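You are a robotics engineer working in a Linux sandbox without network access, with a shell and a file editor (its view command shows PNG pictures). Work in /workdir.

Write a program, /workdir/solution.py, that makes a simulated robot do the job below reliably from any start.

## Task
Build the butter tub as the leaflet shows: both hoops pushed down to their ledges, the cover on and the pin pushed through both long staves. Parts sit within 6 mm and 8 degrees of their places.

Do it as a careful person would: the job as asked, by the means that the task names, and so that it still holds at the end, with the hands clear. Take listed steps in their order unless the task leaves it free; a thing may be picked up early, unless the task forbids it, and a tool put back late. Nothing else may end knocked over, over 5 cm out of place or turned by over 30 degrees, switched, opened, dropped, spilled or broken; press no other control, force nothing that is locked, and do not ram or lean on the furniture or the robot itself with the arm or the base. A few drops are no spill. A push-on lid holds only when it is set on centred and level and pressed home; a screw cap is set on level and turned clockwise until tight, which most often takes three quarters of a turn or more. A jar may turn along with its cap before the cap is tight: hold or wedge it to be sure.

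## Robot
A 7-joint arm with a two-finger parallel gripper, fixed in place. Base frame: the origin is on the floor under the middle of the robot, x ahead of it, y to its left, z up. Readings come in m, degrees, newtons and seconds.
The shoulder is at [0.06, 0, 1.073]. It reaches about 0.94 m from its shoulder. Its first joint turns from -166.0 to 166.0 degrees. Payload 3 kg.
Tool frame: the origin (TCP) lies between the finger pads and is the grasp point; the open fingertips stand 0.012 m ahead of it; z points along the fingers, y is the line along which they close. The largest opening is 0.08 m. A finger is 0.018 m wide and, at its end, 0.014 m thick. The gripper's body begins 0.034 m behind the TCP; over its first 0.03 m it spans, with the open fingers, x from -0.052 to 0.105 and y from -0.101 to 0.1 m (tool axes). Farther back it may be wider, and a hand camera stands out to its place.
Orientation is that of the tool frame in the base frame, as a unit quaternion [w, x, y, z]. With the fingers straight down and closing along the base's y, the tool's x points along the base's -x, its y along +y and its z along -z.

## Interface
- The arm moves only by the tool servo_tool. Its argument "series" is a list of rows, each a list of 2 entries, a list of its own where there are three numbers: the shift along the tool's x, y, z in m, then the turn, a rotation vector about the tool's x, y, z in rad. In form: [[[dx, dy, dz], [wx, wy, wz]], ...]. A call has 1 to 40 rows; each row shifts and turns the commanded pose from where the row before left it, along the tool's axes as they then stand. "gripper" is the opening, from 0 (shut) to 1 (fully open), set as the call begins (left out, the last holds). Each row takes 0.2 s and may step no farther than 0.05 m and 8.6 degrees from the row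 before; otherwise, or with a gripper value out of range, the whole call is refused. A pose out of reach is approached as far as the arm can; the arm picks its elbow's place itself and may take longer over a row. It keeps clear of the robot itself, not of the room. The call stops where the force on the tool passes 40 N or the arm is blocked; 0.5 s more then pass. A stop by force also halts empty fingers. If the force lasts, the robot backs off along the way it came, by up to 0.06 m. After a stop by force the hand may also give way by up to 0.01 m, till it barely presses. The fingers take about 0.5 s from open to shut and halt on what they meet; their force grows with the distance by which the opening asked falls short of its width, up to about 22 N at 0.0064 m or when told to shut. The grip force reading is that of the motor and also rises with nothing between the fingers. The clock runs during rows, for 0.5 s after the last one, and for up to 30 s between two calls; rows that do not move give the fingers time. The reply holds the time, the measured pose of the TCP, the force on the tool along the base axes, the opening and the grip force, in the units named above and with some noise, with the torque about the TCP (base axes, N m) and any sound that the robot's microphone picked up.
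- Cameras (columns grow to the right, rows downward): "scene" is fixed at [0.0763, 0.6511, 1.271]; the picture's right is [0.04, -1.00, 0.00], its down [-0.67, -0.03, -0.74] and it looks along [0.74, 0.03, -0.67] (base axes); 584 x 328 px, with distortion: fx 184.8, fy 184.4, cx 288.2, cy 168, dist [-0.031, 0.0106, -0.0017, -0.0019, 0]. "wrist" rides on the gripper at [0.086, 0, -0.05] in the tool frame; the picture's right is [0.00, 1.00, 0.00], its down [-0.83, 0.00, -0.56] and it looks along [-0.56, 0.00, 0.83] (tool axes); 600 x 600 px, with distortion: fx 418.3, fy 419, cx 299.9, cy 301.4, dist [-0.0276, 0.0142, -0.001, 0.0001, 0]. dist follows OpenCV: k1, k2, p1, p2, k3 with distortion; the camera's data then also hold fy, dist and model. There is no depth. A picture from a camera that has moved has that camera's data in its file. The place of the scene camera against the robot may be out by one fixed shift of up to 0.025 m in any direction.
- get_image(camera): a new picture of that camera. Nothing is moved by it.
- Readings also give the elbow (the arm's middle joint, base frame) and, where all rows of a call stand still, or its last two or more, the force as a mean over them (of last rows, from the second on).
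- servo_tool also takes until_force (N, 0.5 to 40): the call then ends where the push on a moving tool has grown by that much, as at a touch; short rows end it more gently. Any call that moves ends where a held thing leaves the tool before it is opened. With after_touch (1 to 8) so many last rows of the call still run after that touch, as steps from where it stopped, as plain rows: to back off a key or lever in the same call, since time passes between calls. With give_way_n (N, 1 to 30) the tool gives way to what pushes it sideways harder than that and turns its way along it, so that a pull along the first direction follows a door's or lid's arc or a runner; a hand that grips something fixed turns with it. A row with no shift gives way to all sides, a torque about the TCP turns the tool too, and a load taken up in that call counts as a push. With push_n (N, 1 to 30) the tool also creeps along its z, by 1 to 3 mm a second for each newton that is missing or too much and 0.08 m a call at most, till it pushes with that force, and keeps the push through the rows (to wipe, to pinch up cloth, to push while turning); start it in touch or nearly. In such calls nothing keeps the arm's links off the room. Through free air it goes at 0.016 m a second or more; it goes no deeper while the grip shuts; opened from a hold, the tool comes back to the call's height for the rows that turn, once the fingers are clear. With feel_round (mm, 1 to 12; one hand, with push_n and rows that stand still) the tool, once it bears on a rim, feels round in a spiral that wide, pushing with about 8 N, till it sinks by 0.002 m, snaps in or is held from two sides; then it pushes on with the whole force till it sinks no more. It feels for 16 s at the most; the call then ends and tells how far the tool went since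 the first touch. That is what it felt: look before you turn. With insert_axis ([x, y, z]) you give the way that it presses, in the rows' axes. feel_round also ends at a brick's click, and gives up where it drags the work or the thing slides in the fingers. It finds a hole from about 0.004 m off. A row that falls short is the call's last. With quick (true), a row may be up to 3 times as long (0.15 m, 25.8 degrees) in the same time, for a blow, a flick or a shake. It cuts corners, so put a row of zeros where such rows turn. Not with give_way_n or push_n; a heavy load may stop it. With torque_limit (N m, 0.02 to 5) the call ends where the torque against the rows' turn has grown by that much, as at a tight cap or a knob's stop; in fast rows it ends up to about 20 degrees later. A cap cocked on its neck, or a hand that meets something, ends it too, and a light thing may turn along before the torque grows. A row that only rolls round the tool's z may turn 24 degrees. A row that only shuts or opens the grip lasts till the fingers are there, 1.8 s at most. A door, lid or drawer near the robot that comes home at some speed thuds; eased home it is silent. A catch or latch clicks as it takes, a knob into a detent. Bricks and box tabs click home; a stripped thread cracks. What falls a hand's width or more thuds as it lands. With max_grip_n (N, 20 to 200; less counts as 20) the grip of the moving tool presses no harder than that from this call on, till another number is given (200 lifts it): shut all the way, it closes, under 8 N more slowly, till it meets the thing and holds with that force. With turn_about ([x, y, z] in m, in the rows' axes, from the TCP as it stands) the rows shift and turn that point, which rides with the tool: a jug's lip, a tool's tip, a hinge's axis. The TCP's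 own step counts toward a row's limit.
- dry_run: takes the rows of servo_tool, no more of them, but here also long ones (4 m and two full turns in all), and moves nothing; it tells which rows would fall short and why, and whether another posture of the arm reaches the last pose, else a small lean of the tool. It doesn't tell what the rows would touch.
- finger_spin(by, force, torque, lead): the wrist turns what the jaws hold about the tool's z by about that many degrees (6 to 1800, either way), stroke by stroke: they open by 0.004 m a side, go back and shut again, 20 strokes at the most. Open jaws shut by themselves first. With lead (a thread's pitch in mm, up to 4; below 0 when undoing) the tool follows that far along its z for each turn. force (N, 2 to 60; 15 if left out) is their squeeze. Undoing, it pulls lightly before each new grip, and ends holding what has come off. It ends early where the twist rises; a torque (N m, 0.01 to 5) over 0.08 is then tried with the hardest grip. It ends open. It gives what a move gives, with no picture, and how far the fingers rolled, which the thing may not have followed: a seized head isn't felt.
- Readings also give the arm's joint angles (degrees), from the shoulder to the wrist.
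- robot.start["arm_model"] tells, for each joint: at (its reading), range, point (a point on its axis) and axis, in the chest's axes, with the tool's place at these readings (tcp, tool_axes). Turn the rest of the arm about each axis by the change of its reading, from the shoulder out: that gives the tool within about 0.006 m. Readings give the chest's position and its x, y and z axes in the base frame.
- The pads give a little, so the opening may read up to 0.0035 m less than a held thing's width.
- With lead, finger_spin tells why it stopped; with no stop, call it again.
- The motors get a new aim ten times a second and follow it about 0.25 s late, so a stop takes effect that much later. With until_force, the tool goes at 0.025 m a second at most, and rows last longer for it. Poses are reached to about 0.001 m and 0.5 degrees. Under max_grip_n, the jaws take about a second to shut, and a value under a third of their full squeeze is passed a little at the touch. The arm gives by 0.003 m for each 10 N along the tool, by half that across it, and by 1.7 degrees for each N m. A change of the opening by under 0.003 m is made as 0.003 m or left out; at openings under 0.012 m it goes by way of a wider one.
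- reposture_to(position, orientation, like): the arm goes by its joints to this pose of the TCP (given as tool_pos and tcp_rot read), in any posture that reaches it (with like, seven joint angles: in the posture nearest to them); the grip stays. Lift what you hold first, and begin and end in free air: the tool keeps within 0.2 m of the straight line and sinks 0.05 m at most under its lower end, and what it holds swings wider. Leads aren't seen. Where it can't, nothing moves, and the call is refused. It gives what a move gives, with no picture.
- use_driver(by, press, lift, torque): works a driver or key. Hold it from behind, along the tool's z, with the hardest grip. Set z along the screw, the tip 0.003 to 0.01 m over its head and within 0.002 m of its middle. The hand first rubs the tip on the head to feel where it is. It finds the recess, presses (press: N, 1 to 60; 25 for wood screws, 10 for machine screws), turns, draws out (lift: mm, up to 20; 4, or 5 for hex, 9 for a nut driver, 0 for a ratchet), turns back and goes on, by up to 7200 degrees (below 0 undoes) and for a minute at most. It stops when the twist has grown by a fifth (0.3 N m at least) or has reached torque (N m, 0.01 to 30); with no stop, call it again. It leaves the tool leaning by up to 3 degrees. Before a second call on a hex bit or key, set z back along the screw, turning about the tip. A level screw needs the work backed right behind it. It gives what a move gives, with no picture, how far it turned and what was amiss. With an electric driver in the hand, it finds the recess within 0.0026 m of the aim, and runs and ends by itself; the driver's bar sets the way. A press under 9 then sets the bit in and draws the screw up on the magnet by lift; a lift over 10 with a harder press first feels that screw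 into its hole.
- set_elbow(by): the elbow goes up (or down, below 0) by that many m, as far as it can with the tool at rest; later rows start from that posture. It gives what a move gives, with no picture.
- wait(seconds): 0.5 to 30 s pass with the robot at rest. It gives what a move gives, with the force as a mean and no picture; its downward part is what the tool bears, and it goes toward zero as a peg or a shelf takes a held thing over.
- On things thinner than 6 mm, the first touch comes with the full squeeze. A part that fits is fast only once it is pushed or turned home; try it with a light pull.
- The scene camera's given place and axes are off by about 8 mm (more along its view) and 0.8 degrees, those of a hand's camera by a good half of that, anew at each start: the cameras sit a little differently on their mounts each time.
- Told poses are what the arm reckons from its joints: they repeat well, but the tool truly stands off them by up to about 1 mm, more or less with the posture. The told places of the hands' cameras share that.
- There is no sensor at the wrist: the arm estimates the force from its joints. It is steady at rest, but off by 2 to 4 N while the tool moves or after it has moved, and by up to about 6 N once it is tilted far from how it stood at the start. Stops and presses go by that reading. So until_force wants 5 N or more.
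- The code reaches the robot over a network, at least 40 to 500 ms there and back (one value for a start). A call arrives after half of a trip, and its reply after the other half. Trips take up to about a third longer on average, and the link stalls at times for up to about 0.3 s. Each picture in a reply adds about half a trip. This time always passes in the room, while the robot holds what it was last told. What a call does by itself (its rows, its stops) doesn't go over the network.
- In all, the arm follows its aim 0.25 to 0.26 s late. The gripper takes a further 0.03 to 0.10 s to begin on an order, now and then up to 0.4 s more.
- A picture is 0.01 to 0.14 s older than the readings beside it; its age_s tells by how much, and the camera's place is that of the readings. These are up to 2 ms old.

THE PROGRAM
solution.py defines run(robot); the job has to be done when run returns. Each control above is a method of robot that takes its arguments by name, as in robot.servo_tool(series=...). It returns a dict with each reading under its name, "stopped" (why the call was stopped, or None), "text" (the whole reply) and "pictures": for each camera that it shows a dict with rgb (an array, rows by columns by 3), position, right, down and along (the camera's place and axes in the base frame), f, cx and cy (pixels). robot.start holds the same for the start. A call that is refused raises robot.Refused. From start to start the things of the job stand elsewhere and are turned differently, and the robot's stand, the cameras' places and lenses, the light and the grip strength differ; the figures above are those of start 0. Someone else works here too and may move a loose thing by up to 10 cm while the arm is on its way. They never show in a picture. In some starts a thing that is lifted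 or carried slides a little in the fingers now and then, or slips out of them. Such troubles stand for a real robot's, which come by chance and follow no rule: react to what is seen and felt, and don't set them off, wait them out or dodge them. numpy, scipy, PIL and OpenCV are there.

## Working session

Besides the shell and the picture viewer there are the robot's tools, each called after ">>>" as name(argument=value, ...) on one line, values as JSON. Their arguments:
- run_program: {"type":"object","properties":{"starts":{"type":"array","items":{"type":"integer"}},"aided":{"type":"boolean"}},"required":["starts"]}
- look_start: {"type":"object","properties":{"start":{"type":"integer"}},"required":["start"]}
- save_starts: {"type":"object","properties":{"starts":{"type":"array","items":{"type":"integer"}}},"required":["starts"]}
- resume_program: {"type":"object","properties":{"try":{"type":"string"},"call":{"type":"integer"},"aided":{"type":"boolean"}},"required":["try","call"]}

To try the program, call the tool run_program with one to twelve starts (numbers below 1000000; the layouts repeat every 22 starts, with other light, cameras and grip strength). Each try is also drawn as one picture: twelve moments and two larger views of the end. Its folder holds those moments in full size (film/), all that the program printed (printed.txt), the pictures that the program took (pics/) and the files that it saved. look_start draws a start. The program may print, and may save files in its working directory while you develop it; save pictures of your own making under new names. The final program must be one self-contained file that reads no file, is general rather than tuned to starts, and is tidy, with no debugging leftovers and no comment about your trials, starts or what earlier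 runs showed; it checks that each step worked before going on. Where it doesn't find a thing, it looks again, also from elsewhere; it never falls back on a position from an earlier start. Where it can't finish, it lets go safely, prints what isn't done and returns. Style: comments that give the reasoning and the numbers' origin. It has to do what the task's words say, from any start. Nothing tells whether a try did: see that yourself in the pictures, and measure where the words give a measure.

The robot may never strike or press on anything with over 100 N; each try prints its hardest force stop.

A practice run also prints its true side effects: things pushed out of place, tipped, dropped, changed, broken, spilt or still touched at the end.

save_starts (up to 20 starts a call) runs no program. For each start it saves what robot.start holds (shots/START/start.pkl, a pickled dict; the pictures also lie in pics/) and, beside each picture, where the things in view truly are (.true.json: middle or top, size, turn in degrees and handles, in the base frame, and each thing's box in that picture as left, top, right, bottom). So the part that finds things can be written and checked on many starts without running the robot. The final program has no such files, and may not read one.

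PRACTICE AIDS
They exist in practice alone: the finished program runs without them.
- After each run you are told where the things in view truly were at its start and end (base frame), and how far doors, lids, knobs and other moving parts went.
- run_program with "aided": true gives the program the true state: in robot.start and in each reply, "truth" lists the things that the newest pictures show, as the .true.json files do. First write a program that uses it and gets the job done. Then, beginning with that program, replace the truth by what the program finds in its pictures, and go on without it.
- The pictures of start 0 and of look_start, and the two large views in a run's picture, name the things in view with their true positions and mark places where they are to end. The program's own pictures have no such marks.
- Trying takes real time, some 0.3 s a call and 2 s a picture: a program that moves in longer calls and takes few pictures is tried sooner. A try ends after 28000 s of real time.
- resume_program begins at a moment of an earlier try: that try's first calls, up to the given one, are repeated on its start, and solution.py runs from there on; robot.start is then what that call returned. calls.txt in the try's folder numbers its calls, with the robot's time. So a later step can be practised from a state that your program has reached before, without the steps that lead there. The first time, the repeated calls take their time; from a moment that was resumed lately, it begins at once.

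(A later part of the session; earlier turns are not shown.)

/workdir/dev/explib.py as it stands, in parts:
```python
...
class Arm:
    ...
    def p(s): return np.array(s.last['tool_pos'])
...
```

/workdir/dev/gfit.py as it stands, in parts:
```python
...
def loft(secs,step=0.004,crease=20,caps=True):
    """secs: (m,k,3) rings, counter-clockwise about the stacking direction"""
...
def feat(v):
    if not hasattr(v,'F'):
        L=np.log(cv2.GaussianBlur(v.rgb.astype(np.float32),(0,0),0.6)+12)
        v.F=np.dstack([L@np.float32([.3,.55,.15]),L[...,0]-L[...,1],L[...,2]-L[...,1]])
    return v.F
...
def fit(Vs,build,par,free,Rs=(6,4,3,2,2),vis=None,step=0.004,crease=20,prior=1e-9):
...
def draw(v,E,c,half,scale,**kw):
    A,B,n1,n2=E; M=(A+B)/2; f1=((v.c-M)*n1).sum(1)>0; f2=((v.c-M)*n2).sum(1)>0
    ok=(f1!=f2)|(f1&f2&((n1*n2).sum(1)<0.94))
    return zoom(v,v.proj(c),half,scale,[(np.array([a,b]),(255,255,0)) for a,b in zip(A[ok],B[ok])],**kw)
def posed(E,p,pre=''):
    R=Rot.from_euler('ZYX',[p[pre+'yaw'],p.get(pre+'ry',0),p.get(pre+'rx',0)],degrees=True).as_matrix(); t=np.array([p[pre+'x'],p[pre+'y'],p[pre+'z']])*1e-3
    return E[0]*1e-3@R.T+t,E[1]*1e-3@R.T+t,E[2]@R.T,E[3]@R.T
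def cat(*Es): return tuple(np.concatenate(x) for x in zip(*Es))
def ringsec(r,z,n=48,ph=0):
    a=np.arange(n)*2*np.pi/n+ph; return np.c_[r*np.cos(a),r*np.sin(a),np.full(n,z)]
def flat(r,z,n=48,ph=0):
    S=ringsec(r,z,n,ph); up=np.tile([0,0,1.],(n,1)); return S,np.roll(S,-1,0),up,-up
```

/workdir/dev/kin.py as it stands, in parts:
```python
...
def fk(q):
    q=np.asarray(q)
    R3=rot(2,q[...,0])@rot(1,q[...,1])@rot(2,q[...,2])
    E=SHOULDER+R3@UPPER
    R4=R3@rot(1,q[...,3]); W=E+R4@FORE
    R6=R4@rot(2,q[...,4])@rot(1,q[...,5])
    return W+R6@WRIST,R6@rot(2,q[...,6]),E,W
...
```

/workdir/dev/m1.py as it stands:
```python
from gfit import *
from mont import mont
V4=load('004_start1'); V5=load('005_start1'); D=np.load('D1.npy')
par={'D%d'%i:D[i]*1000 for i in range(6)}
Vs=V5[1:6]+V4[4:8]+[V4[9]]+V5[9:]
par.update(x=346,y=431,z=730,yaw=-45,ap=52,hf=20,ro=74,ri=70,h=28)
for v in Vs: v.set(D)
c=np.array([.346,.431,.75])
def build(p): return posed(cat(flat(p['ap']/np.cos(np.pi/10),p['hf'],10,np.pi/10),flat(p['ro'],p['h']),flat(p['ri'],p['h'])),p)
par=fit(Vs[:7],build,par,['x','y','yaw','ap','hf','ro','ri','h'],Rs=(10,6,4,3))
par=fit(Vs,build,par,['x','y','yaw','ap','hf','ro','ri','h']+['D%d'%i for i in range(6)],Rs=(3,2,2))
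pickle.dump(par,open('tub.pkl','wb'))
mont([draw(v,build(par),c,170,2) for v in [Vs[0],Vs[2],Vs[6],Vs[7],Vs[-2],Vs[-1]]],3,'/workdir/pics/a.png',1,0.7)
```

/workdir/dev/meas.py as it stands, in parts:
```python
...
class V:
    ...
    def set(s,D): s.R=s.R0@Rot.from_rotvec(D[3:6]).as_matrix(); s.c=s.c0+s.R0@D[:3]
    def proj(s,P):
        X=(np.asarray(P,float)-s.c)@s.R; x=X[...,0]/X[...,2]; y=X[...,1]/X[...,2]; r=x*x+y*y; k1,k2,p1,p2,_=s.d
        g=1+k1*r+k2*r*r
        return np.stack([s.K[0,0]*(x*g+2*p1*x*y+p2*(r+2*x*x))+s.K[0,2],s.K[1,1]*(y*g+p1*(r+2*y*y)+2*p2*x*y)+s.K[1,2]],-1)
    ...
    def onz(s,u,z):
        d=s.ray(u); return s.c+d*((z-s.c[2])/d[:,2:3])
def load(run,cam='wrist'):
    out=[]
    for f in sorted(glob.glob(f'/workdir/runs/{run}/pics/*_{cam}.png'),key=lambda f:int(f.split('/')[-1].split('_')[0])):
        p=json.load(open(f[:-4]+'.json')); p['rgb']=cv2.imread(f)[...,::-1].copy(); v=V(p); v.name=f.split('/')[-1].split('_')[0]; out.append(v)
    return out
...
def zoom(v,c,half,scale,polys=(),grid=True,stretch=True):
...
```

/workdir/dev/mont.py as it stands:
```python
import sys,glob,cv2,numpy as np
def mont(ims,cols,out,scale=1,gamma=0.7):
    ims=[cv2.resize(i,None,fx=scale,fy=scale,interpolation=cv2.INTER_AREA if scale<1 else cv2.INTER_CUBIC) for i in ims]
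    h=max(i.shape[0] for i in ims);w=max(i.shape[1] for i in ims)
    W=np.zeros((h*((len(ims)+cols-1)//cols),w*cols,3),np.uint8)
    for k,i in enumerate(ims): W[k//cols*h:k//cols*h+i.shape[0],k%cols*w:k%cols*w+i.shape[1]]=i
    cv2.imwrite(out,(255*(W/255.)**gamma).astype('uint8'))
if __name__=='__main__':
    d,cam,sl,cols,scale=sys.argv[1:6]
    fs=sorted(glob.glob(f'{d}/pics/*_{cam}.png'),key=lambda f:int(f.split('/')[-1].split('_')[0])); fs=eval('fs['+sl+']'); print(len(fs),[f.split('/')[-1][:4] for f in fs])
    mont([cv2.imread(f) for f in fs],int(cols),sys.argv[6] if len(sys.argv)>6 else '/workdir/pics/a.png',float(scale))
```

View /workdir/pics/a.png

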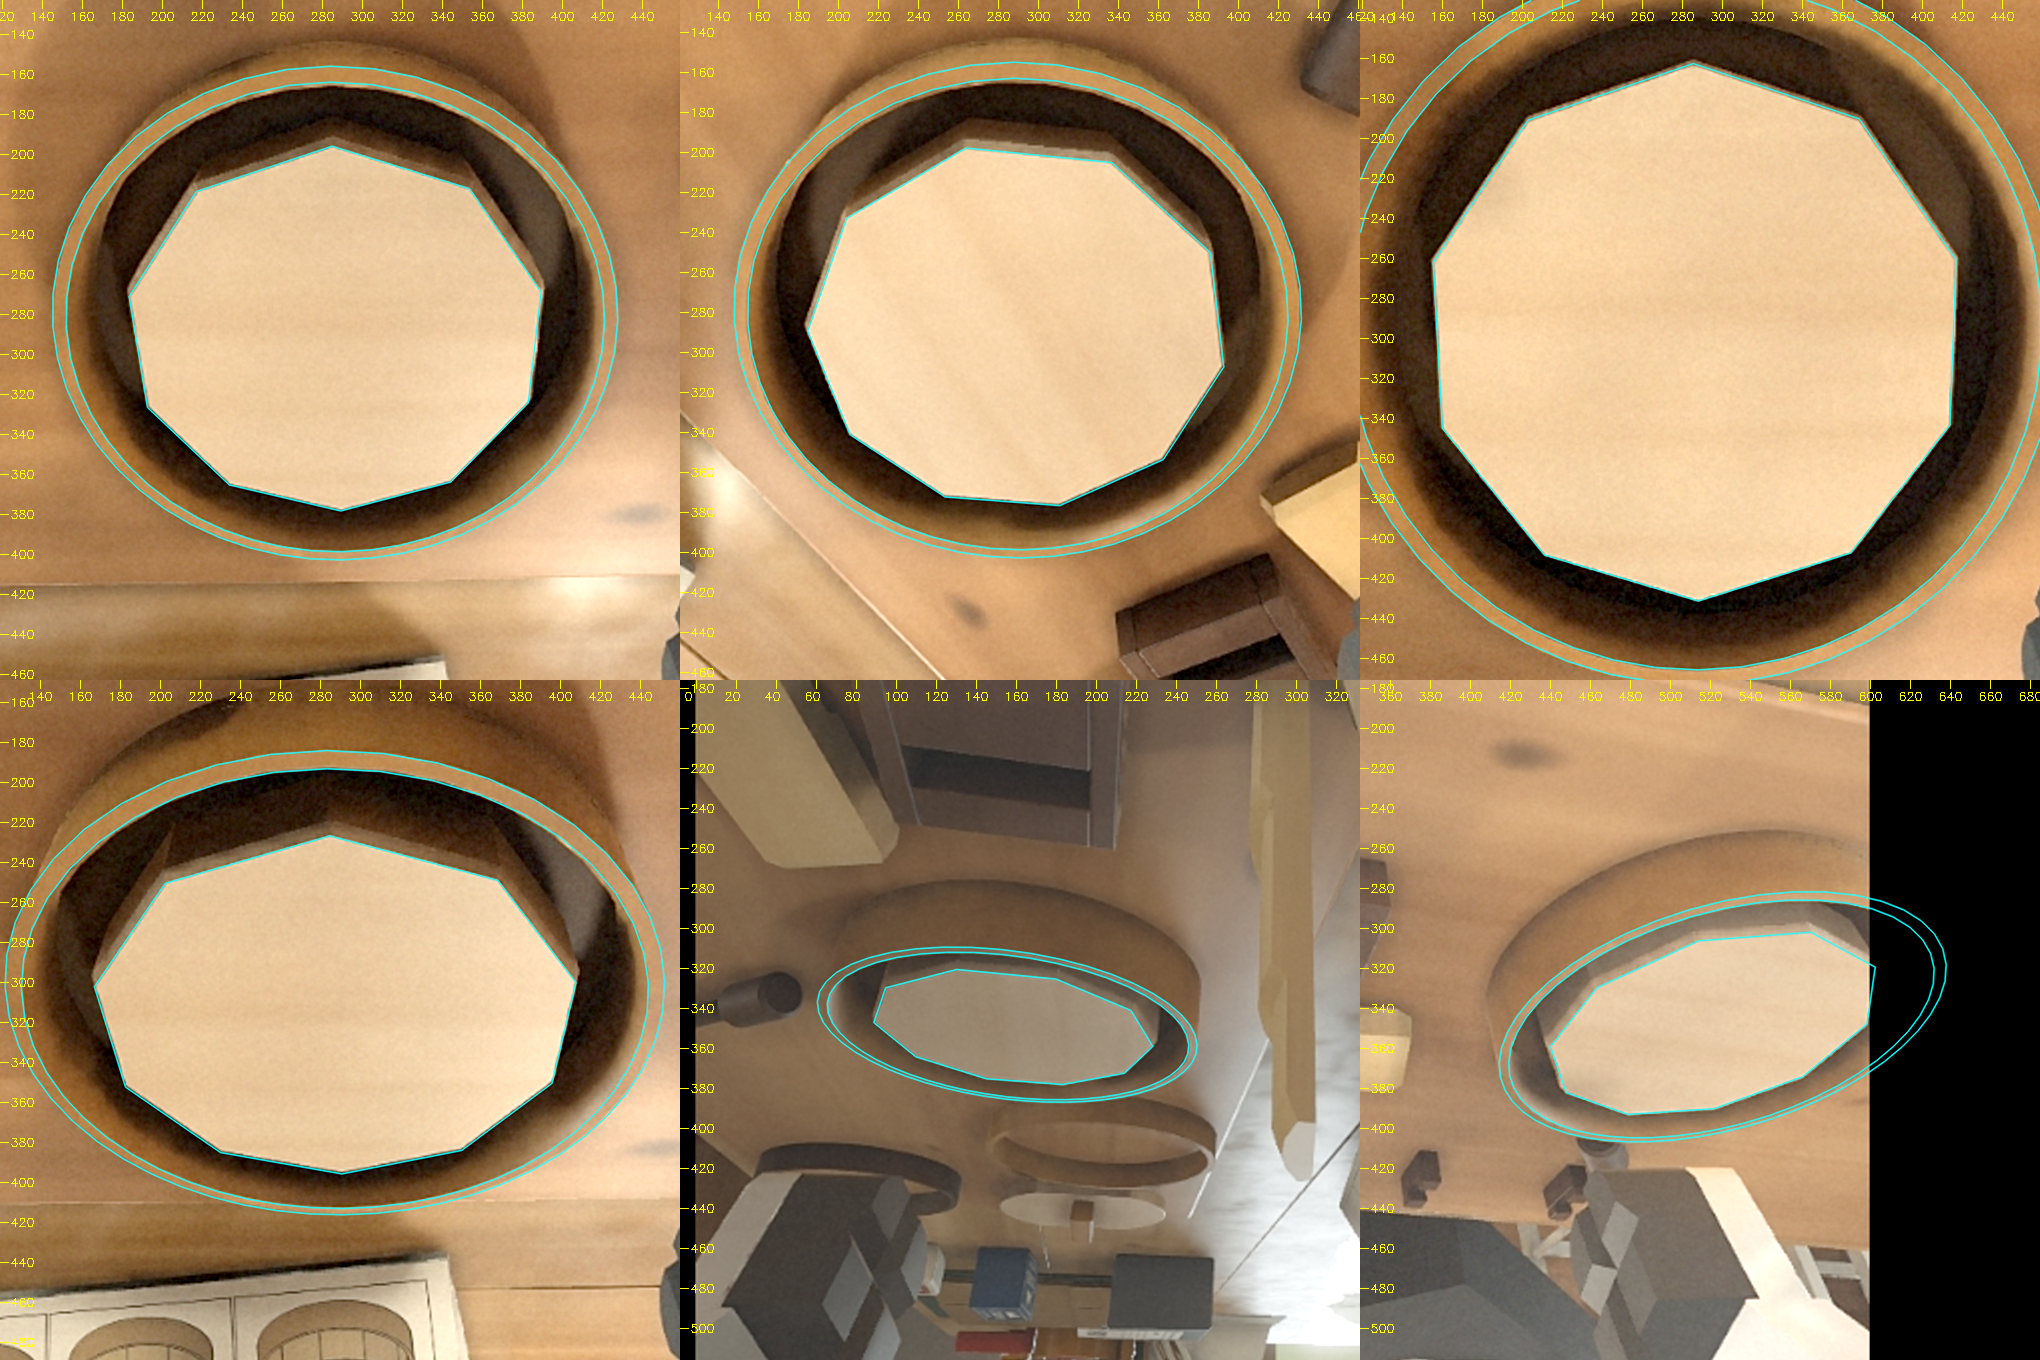

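```bash
cd /workdir/dev && python3 - <<'E'
import re
s=open('gfit.py').read()
s=s.replace("""        L=np.log(cv2.GaussianBlur(v.rgb.astype(np.float32),(0,0),0.6)+12)
        v.F=np.dstack([L@np.float32([.3,.55,.15]),L[...,0]-L[...,1],L[...,2]-L[...,1]])""","""        L=cv2.GaussianBlur(v.rgb.astype(np.float32),(0,0),0.6)/90
        v.F=np.dstack([L@np.float32([.3,.55,.15]),L[...,0]-L[...,1],L[...,2]-L[...,1]])""")
open('gfit.py','w').write(s)
E
python3 m1.py; cat > m2.py <<'E'
from gfit import *
from mont import mont
V4=load('004_start1'); V5=load('005_start1'); par=pickle.load(open('tub.pkl','rb'))
Vs=V5[6:12]+[V4[10]]
par={k:v for k,v in par.items() if k[0]=='D'}
# x: outwards from inner face; section: (z, inner x, inner half width, corner x, corner half width, crown x)
par.update(x=271+7*np.cos(np.radians(57)),y=613+7*np.sin(np.radians(57)),z=730,yaw=-123,rx=0,ry=0,wi=17.5,sl=0.325,t1=14,t2=11,t3=8.5,z1=43,z1b=46,z2=92,z2b=95,z3=120,H=125,tt=7,z0=5,t0=12,w0=2,i0=0.5,sag=3.3)
def sec(p,z,t,dw=0,xi=0):
    xc=t-p['sag']*(56+t)/70; wc=p['wi']+p['sl']*xc-dw
    ys=np.linspace(-1,1,7)
    return np.array([[xi,p['wi']+p['sl']*xi-dw,z],[xi,-p['wi']-p['sl']*xi+dw,z]]+[[t-(t-xc)*y*y,wc*y,z] for y in ys])
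def shape(p): return loft([sec(p,0,p['t0'],p['w0'],p['i0']),sec(p,p['z0'],p['t1']),sec(p,p['z1'],p['t1']),sec(p,p['z1b'],p['t2']),sec(p,p['z2'],p['t2']),sec(p,p['z2b'],p['t3']),sec(p,p['z3'],p['t3']),sec(p,p['H'],p['tt'])])
def build(p): return posed(shape(p),p)
if __name__=='__main__':
    par=fit(Vs,build,par,['x','y','yaw'],Rs=(6,4))
    par=fit(Vs,build,par,['x','y','yaw','wi','t1','t2','t3','z1','z1b','z2','z2b','H','sag'],Rs=(5,4,3),crease=12)
    par=fit(Vs,build,par,['x','y','yaw','rx','ry','wi','t1','t2','t3','z1','z1b','z2','z2b','H','sag','z3','tt','z0','t0','w0','i0'],Rs=(3,2,2),crease=12,step=0.002)
    pickle.dump(par,open('stave.pkl','wb'))
    S=np.array([0.271,0.613,0.795])
    mont([cv2.rotate(draw(v,build(par),S,(60,170),3.5,grid=False),cv2.ROTATE_180) for v in [V5[i] for i in (6,7,8,10,11)]],5,'/workdir/pics/a.png',1,1)
E
python3 m2.py
```

```text
n 1871 med 0.22 {'x': 346.37, 'y': 430.43, 'yaw': -45.06, 'ap': 53.26, 'hf': 25.43, 'ro': 74.66, 'ri': 71.24, 'h': 27.38}
n 2850 med 0.23 {'x': 346.4, 'y': 430.44, 'yaw': -45.05, 'ap': 53.13, 'hf': 26.02, 'ro': 74.48, 'ri': 71.07, 'h': 27.93, 'D0': 3.75, 'D1': 4.41, 'D2': 3.75, 'D3': -0.82, 'D4': 5.5, 'D5': 6.55}
n 904 med 0.45 {'x': 274.63, 'y': 618.39, 'yaw': -122.9}
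n 975 med 0.39 {'x': 274.68, 'y': 618.43, 'yaw': -122.93, 'wi': 17.49, 't1': 14.12, 't2': 11.09, 't3': 8.08, 'z1': 42.29, 'z1b': 46.94, 'z2': 94.85, 'z2b': 93.52, 'H': 124.86, 'sag': 3.17}
n 1820 med 0.33 {'x': 274.7, 'y': 618.37, 'yaw': -122.92, 'rx': 0.02, 'ry': -0.01, 'wi': 17.48, 't1': 14.06, 't2': 11.05, 't3': 8.01, 'z1': 41.38, 'z1b': 47.27, 'z2': 94.89, 'z2b': 93.61, 'H': 124.88, 'sag': 3.12, 'z3': 119.72, 'tt': 6.07, 'z0': 5.56, 't0': 12.75, 'w0': 2.65, 'i0': -0.12}
```

View /workdir/pics/a.png

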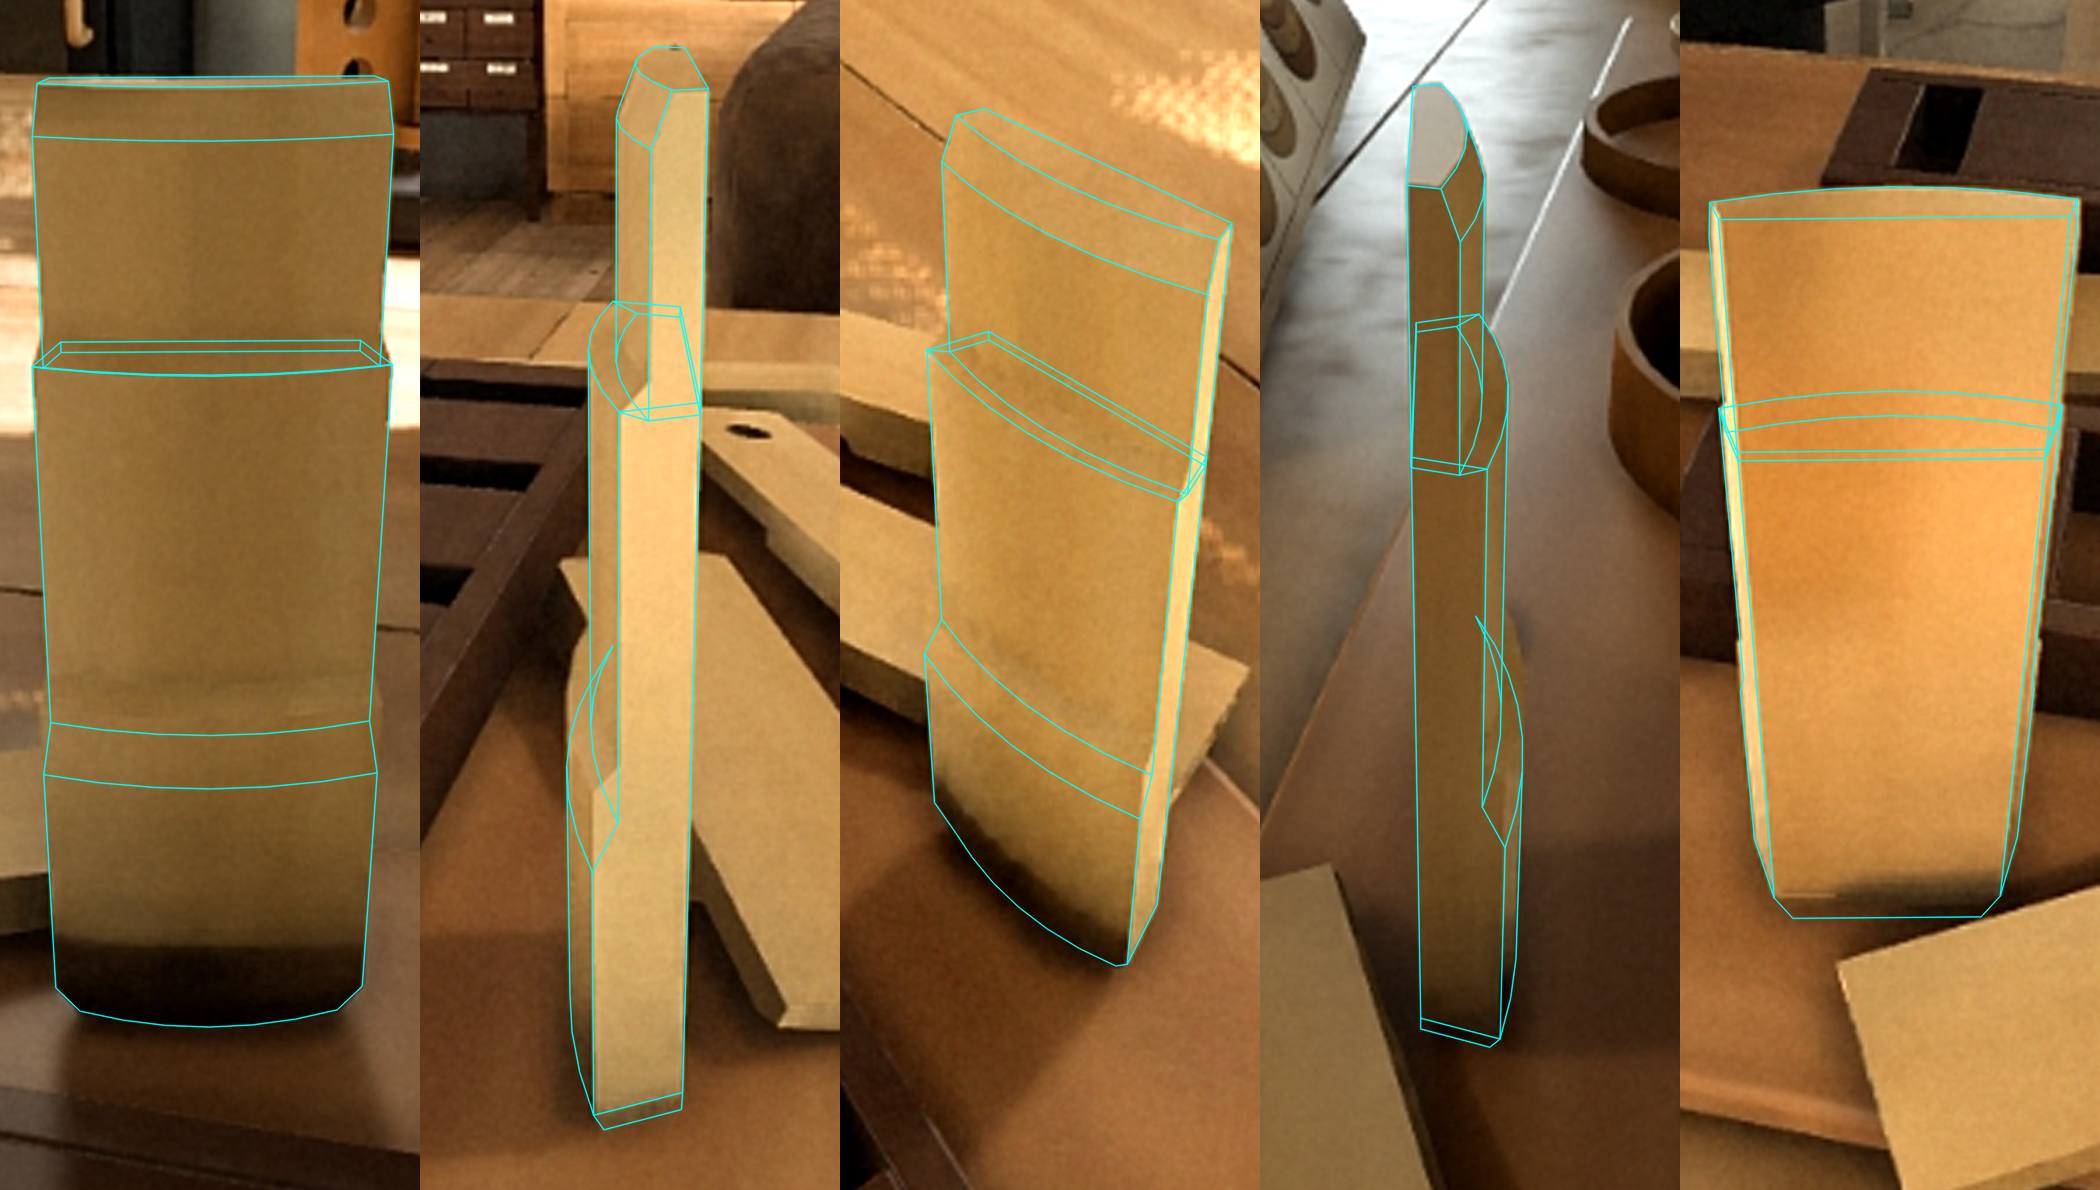

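```bash
cd /workdir/dev && sed -i 's/t3=8.5,z1=43,z1b=46,z2=92,z2b=95/t3=8,z1=53,z1b=56,z2=95,z2b=98/; s/tt=7,z0=5,t0=12,w0=2,i0=0.5/tt=6,z0=5,t0=12.5,w0=2.3,i0=1.5/' m2.py && python3 m2.py | tail -1; cat > m3.py <<'E'
from gfit import *
from mont import mont
import m2
V4=load('004_start1'); V5=load('005_start1'); tub=pickle.load(open('tub.pkl','rb'))
D={k:v for k,v in tub.items() if k[0]=='D'}
for v in V4+V5: v.set(np.array([D['D%d'%i] for i in range(6)])*1e-3)
ims=[]
def hoop(p): return posed(cat(flat(p['ro'],p['h']),flat(p['ri'],p['h'])),p)
Vs=V4[4:10]+V5[1:6]+[V4[0]]
for x,y,ro in [(516,314,71),(484,103,68)]:
    p=fit(Vs,hoop,dict(D,x=x,y=y,z=730,yaw=0,ro=ro,ri=ro-4.5,h=17),['x','y','ro','ri','h'],Rs=(5,3,2))
    ims.append(draw(V4[8],hoop(p),np.array([x,y,740])*1e-3,150,2.2))
def box(lo,hi): return loft([[[lo[0],lo[1],z],[hi[0],lo[1],z],[hi[0],hi[1],z],[lo[0],hi[1],z]] for z in (lo[2],hi[2])])
def cover(p):
    a0=np.arccos(p['fl']/p['r']); a=np.linspace(a0,np.pi-a0,11); a=np.r_[a,a+np.pi]
    return posed(cat(loft([np.c_[p['r']*np.cos(a),p['r']*np.sin(a),np.full(22,z)] for z in (p['z0'],p['h'])]),box([-p['hx'],-p['hy'],p['h']],[p['hx'],p['hy'],p['hh']])),p)
p=fit(Vs+[V5[10]],cover,dict(D,x=612,y=202,z=730,yaw=-45,r=63,fl=53.5,z0=8,h=14,hx=37,hy=8,hh=32),['x','y','yaw','r','fl','z0','h','hx','hy','hh'],Rs=(8,5,3,2))
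c=np.array([.612,.202,.745])
ims+=[draw(V4[8],cover(p),c,150,2.2),draw(V4[7],cover(p),c,150,2.2),zoom(V5[10],V5[10].proj(c),55,6)]
def pin(p):
    E=loft([ringsec(r,z,16) for r,z in [(p['rt'],p['a']),(p['r'],p['b']),(p['r'],p['c']),(p['R'],p['c']+0.01),(p['R'],p['d'])]])
    return posed(tuple(e[:,[2,0,1]] for e in E),p)
p=fit(Vs,pin,dict(D,x=276,y=266,z=737,yaw=83,ry=-2,rt=2.5,r=5,R=9.5,a=-86.5,b=-80,c=58,d=86.5),['x','y','z','yaw','ry','r','R','a','b','c','rt'],Rs=(8,5,3,2),crease=30)
ims+=[draw(V4[9],pin(p),np.array([.276,.266,.737]),165,2)]
mont(ims,3,'/workdir/pics/a.png',1,0.8)
E
python3 m3.py
```

```text
n 1826 med 0.29 {'x': 274.69, 'y': 618.35, 'yaw': -122.96, 'rx': 0.02, 'ry': -0.01, 'wi': 17.49, 't1': 14.0, 't2': 11.0, 't3': 7.97, 'z1': 51.65, 'z1b': 54.75, 'z2': 94.78, 'z2b': 97.87, 'H': 124.9, 'sag': 3.12, 'z3': 119.72, 'tt': 6.04, 'z0': 5.59, 't0': 12.75, 'w0': 2.68, 'i0': 2.34}
n 917 med 0.14 {'x': 515.95, 'y': 312.91, 'ro': 71.16, 'ri': 66.55, 'h': 17.07}
n 180 med 0.1 {'x': 483.88, 'y': 101.72, 'ro': 68.18, 'ri': 63.57, 'h': 17.21}
n 869 med 0.21 {'x': 611.09, 'y': 200.52, 'yaw': -45.09, 'r': 62.81, 'fl': 53.31, 'z0': 8.15, 'h': 17.12, 'hx': 39.48, 'hy': 7.41, 'hh': 32.29}
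n 519 med 0.22 {'x': 275.29, 'y': 263.67, 'z': 737.09, 'yaw': 82.54, 'ry': -2.25, 'r': 4.97, 'R': 9.98, 'a': -84.5, 'b': -79.47, 'c': 60.21, 'rt': 2.91}
```

View /workdir/pics/a.png

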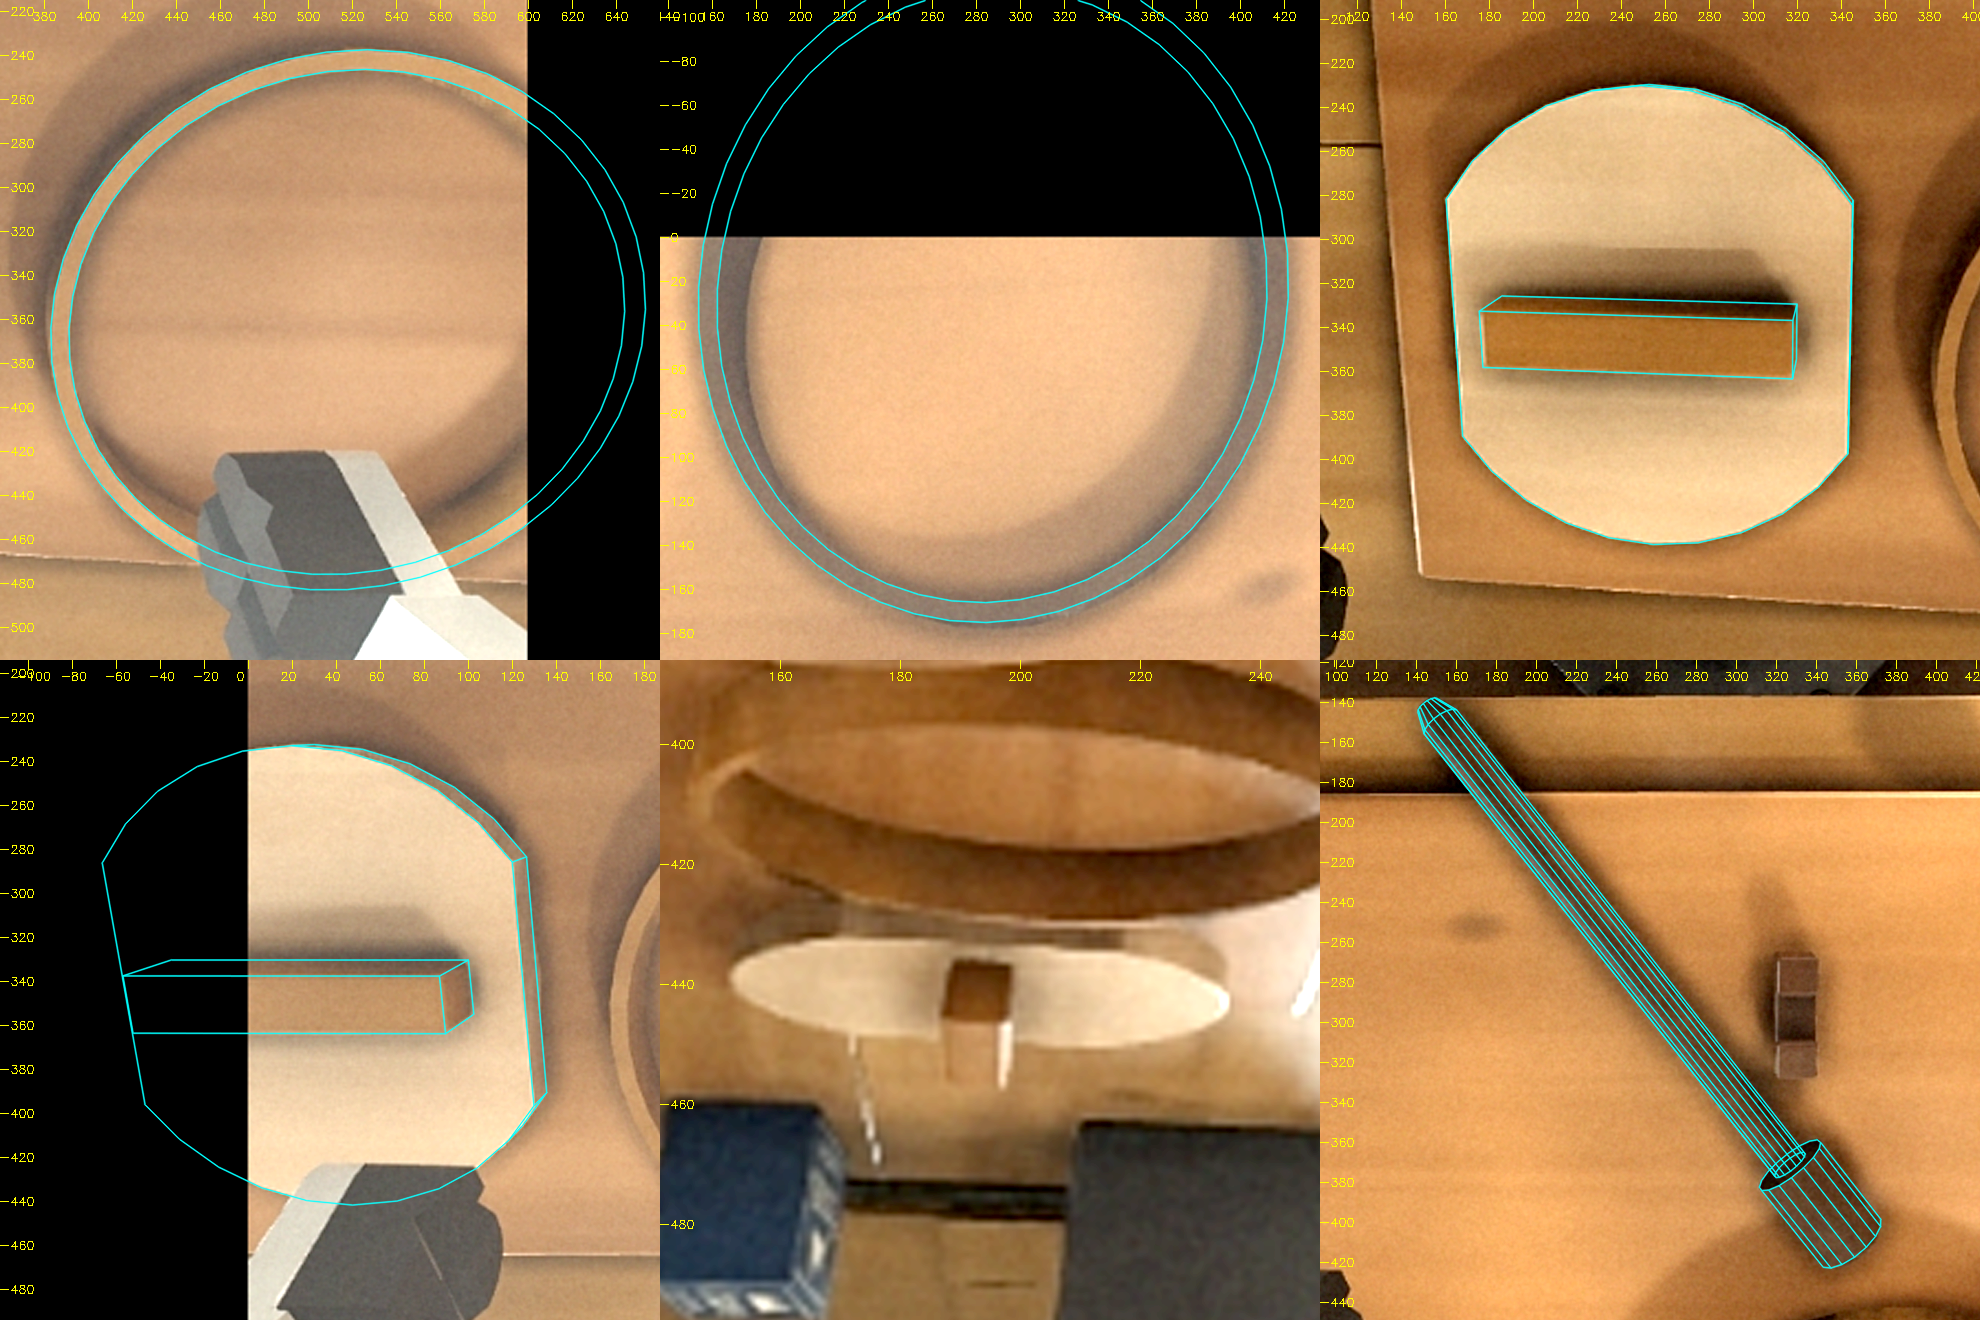

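```bash
cd /workdir/dev && cat > m4.py <<'E'
from gfit import *
from mont import mont
import m2
V4=load('004_start1'); V5=load('005_start1'); tub=pickle.load(open('tub.pkl','rb'))
D={k:v for k,v in tub.items() if k[0]=='D'}
for v in V4+V5: v.set(np.array([D['D%d'%i] for i in range(6)])*1e-3)
T=dict(D,x=tub['x'],y=tub['y'],z=730,yaw=-45.05)
Rt=Rot.from_euler('z',-45.05,degrees=True).as_matrix(); c=np.array([tub['x'],tub['y'],730])*1e-3
loc=lambda v,u,z: np.round((v.onz(np.array(u),z)-c)@Rt*1000)
v=V4[10]
print(loc(v,[[73,98],[83,182],[413,105],[97,276],[105,350],[403,273],[400,335]],0.752))
print(loc(v,[[97,110],[118,110],[100,172],[122,172],[108,286],[135,286],[112,342],[138,342],[372,282],[392,282]],0.752))
print(loc(V4[9],[[321,268],[341,268],[321,328],[341,328],[487,265],[506,265],[483,326],[503,326]],0.752))
def box(lo,hi): return loft([[[lo[0],lo[1],z],[hi[0],lo[1],z],[hi[0],hi[1],z],[lo[0],hi[1],z]] for z in (lo[2],hi[2])])
def rect(x0,x1,y0,y1,z):
    S=np.array([[x0,y0,z],[x1,y0,z],[x1,y1,z],[x0,y1,z]]); up=np.tile([0,0,1.],(4,1)); return S,np.roll(S,-1,0),up,-up
def rack(p): return posed(cat(rect(p['x0'],p['x1'],p['yc']-p['hw'],p['yc']+p['hw'],p['h']),*[rect(p['s0']+i*p['pitch']-p['sx'],p['s0']+i*p['pitch']+p['sx'],p['yc']-p['sy'],p['yc']+p['sy'],p['h']) for i in range(5)]),p)
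Vs=V4[10:13]+V5[7:12]
ims=[]
for q in [dict(x0=-372,x1=-125,yc=0,s0=-357),dict(x0=-395,x1=-143,yc=-140,s0=-380)]:
    p=fit(Vs if q['yc']==0 else V4[10:13],rack,dict(T,**q,hw=31,h=22,pitch=55,sx=8,sy=23),['x0','x1','yc','hw','h','s0','pitch','sx','sy'],Rs=(10,6,3,2))
    ims.append(draw(V4[10],rack(p),c+Rt@[-0.27,q['yc']/1000,0],(220,110),3))
mont(ims,1,'/workdir/pics/a.png',1,0.7)
S=load('005_start1','scene')
E
python3 m4.py
```

```text
[[-132. -165.   22.]
 [-132. -105.   22.]
 [-397. -165.   22.]
 [-133.  -30.   22.]
 [-132.   34.   22.]
 [-396.  -24.   22.]
 [-397.   35.   22.]]
[[-148. -157.   22.]
 [-163. -157.   22.]
 [-145. -112.   22.]
 [-162. -112.   22.]
 [-141.  -22.   22.]
 [-163.  -21.   22.]
 [-139.   27.   22.]
 [-160.   29.   22.]
 [-367.  -17.   22.]
 [-386.  -17.   22.]]
[[  35. -175.   22.]
 [  26. -175.   22.]
 [  35. -147.   22.]
 [  25. -147.   22.]
 [ -43. -177.   22.]
 [ -52. -177.   22.]
 [ -43. -147.   22.]
 [ -53. -147.   22.]]
n 1578 med 0.33 {'x0': -366.66, 'x1': -130.18, 'yc': 1.22, 'hw': 27.22, 'h': 21.36, 's0': -358.41, 'pitch': 54.96, 'sx': 8.37, 'sy': 27.14}
n 633 med 0.25 {'x0': -399.77, 'x1': -146.73, 'yc': -138.97, 'hw': 27.4, 'h': 21.41, 's0': -374.81, 'pitch': 55.03, 'sx': 8.07, 'sy': 27.27}
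```

View /workdir/pics/a.png

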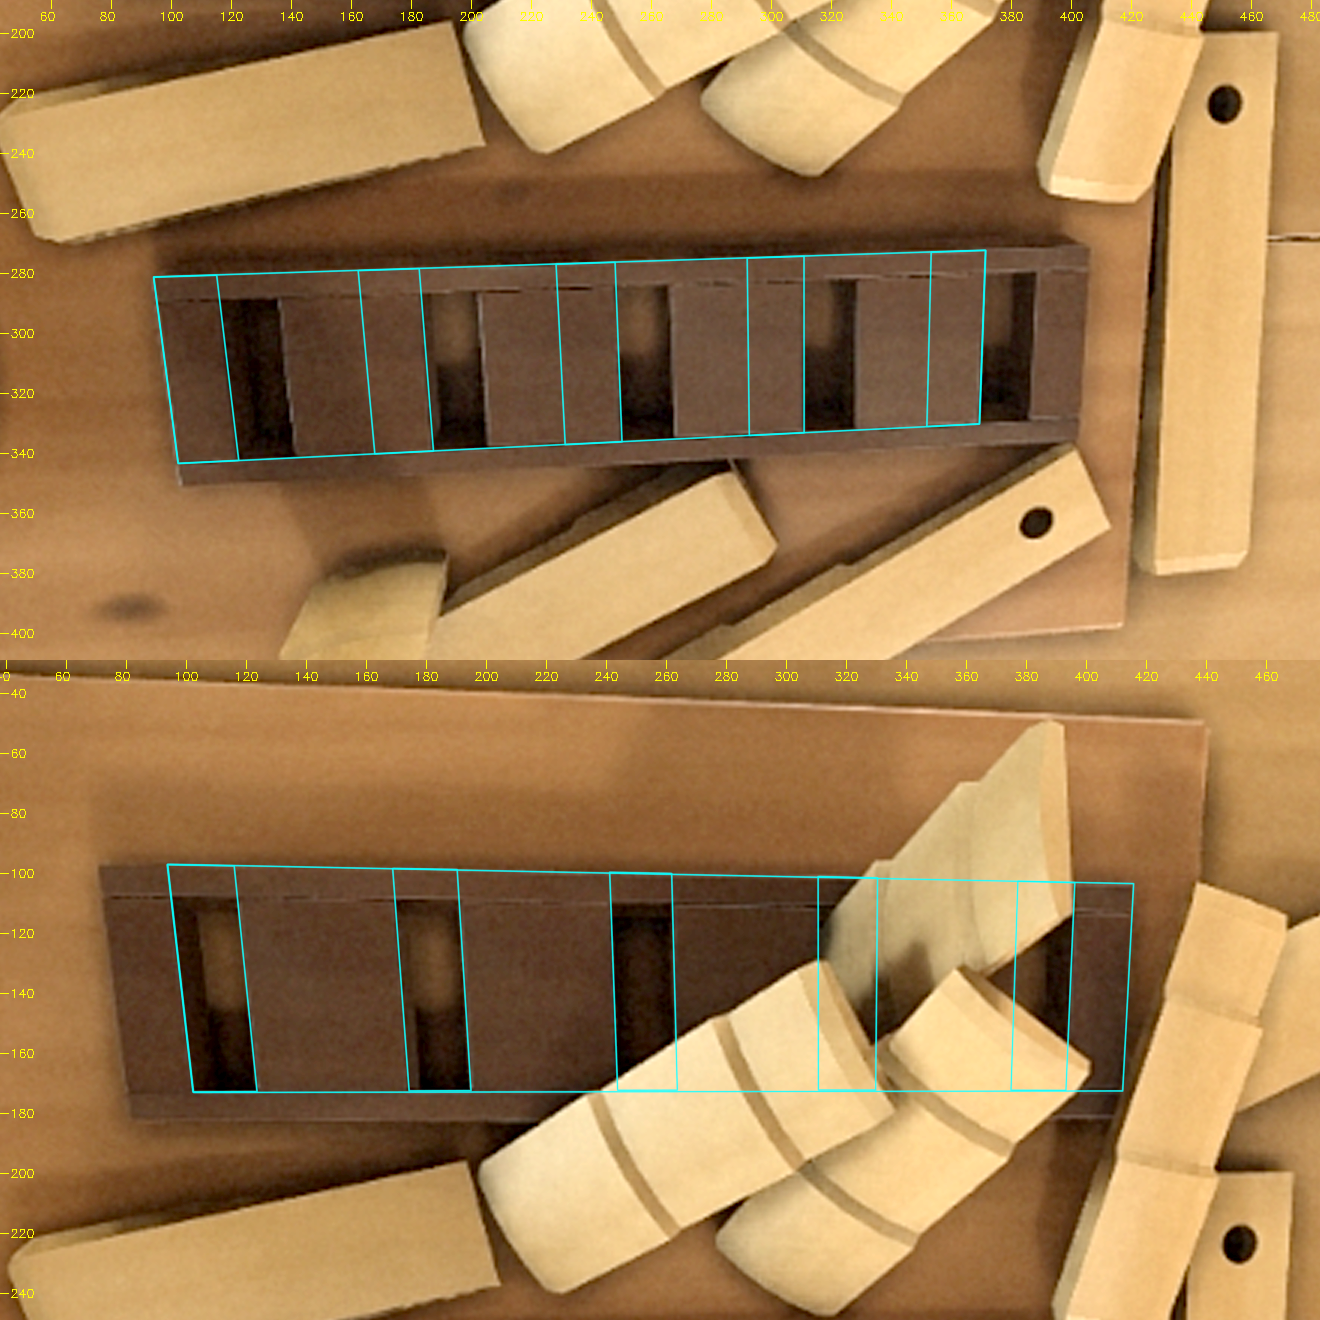

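```bash
cd /workdir/dev && sed -i 's/dict(x0=-372,x1=-125,yc=0,s0=-357),dict(x0=-395,x1=-143,yc=-140,s0=-380)/dict(x0=-398,x1=-132,yc=5,s0=-375),dict(x0=-398,x1=-132,yc=-135,s0=-375)/; s/q\[.yc.\]==0/q["yc"]==5/; s/Rs=(10,6,3,2)/Rs=(4,3,2)/' m4.py && python3 m4.py | tail -2; cat > m5.py <<'E'
from gfit import *
from mont import mont
from kin import *
import re
S=load('005_start1','scene')[1:]
lines=[l for l in open('/workdir/runs/005_start1/printed.txt') if l.startswith('go err')][-11:]
Q=[np.radians(eval(re.findall(r'None (\[[^\]]*\])',l)[0])) for l in lines]
def box(lo,hi): return loft([[[lo[0],lo[1],z],[hi[0],lo[1],z],[hi[0],hi[1],z],[lo[0],hi[1],z]] for z in (lo[2],hi[2])])
H=cat(box([-22,-101,-64],[22,101,-34]),box([-32,-104,-126],[32,101,-64]),box([75,-15,-80],[105,15,-45]),box([-9,40,-34],[9,54,12]),box([-9,-54,-34],[9,-40,12]))
ims=[]
for v,q in list(zip(S,Q))[3:]:
    p,R,_,_=fk(q)
    ims.append(zoom(v,v.proj(p-0.06*R[:,2]),(75,75),3.5,[(np.array([a,b])*1e-3@R.T+p,(255,255,0)) for a,b in zip(H[0],H[1])],grid=False))
    if len(ims)in(1,3,5,7): pass
mont(ims,4,'/workdir/pics/a.png',1,0.8)
E
python3 m5.py
```

```text
n 1990 med 0.35 {'x0': -399.48, 'x1': -130.22, 'yc': 5.01, 'hw': 31.0, 'h': 21.27, 's0': -374.91, 'pitch': 55.01, 'sx': 8.0, 'sy': 23.59}
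n 691 med 0.28 {'x0': -399.96, 'x1': -129.82, 'yc': -135.1, 'hw': 30.99, 'h': 20.94, 's0': -374.99, 'pitch': 55.12, 'sx': 8.07, 'sy': 23.55}
```

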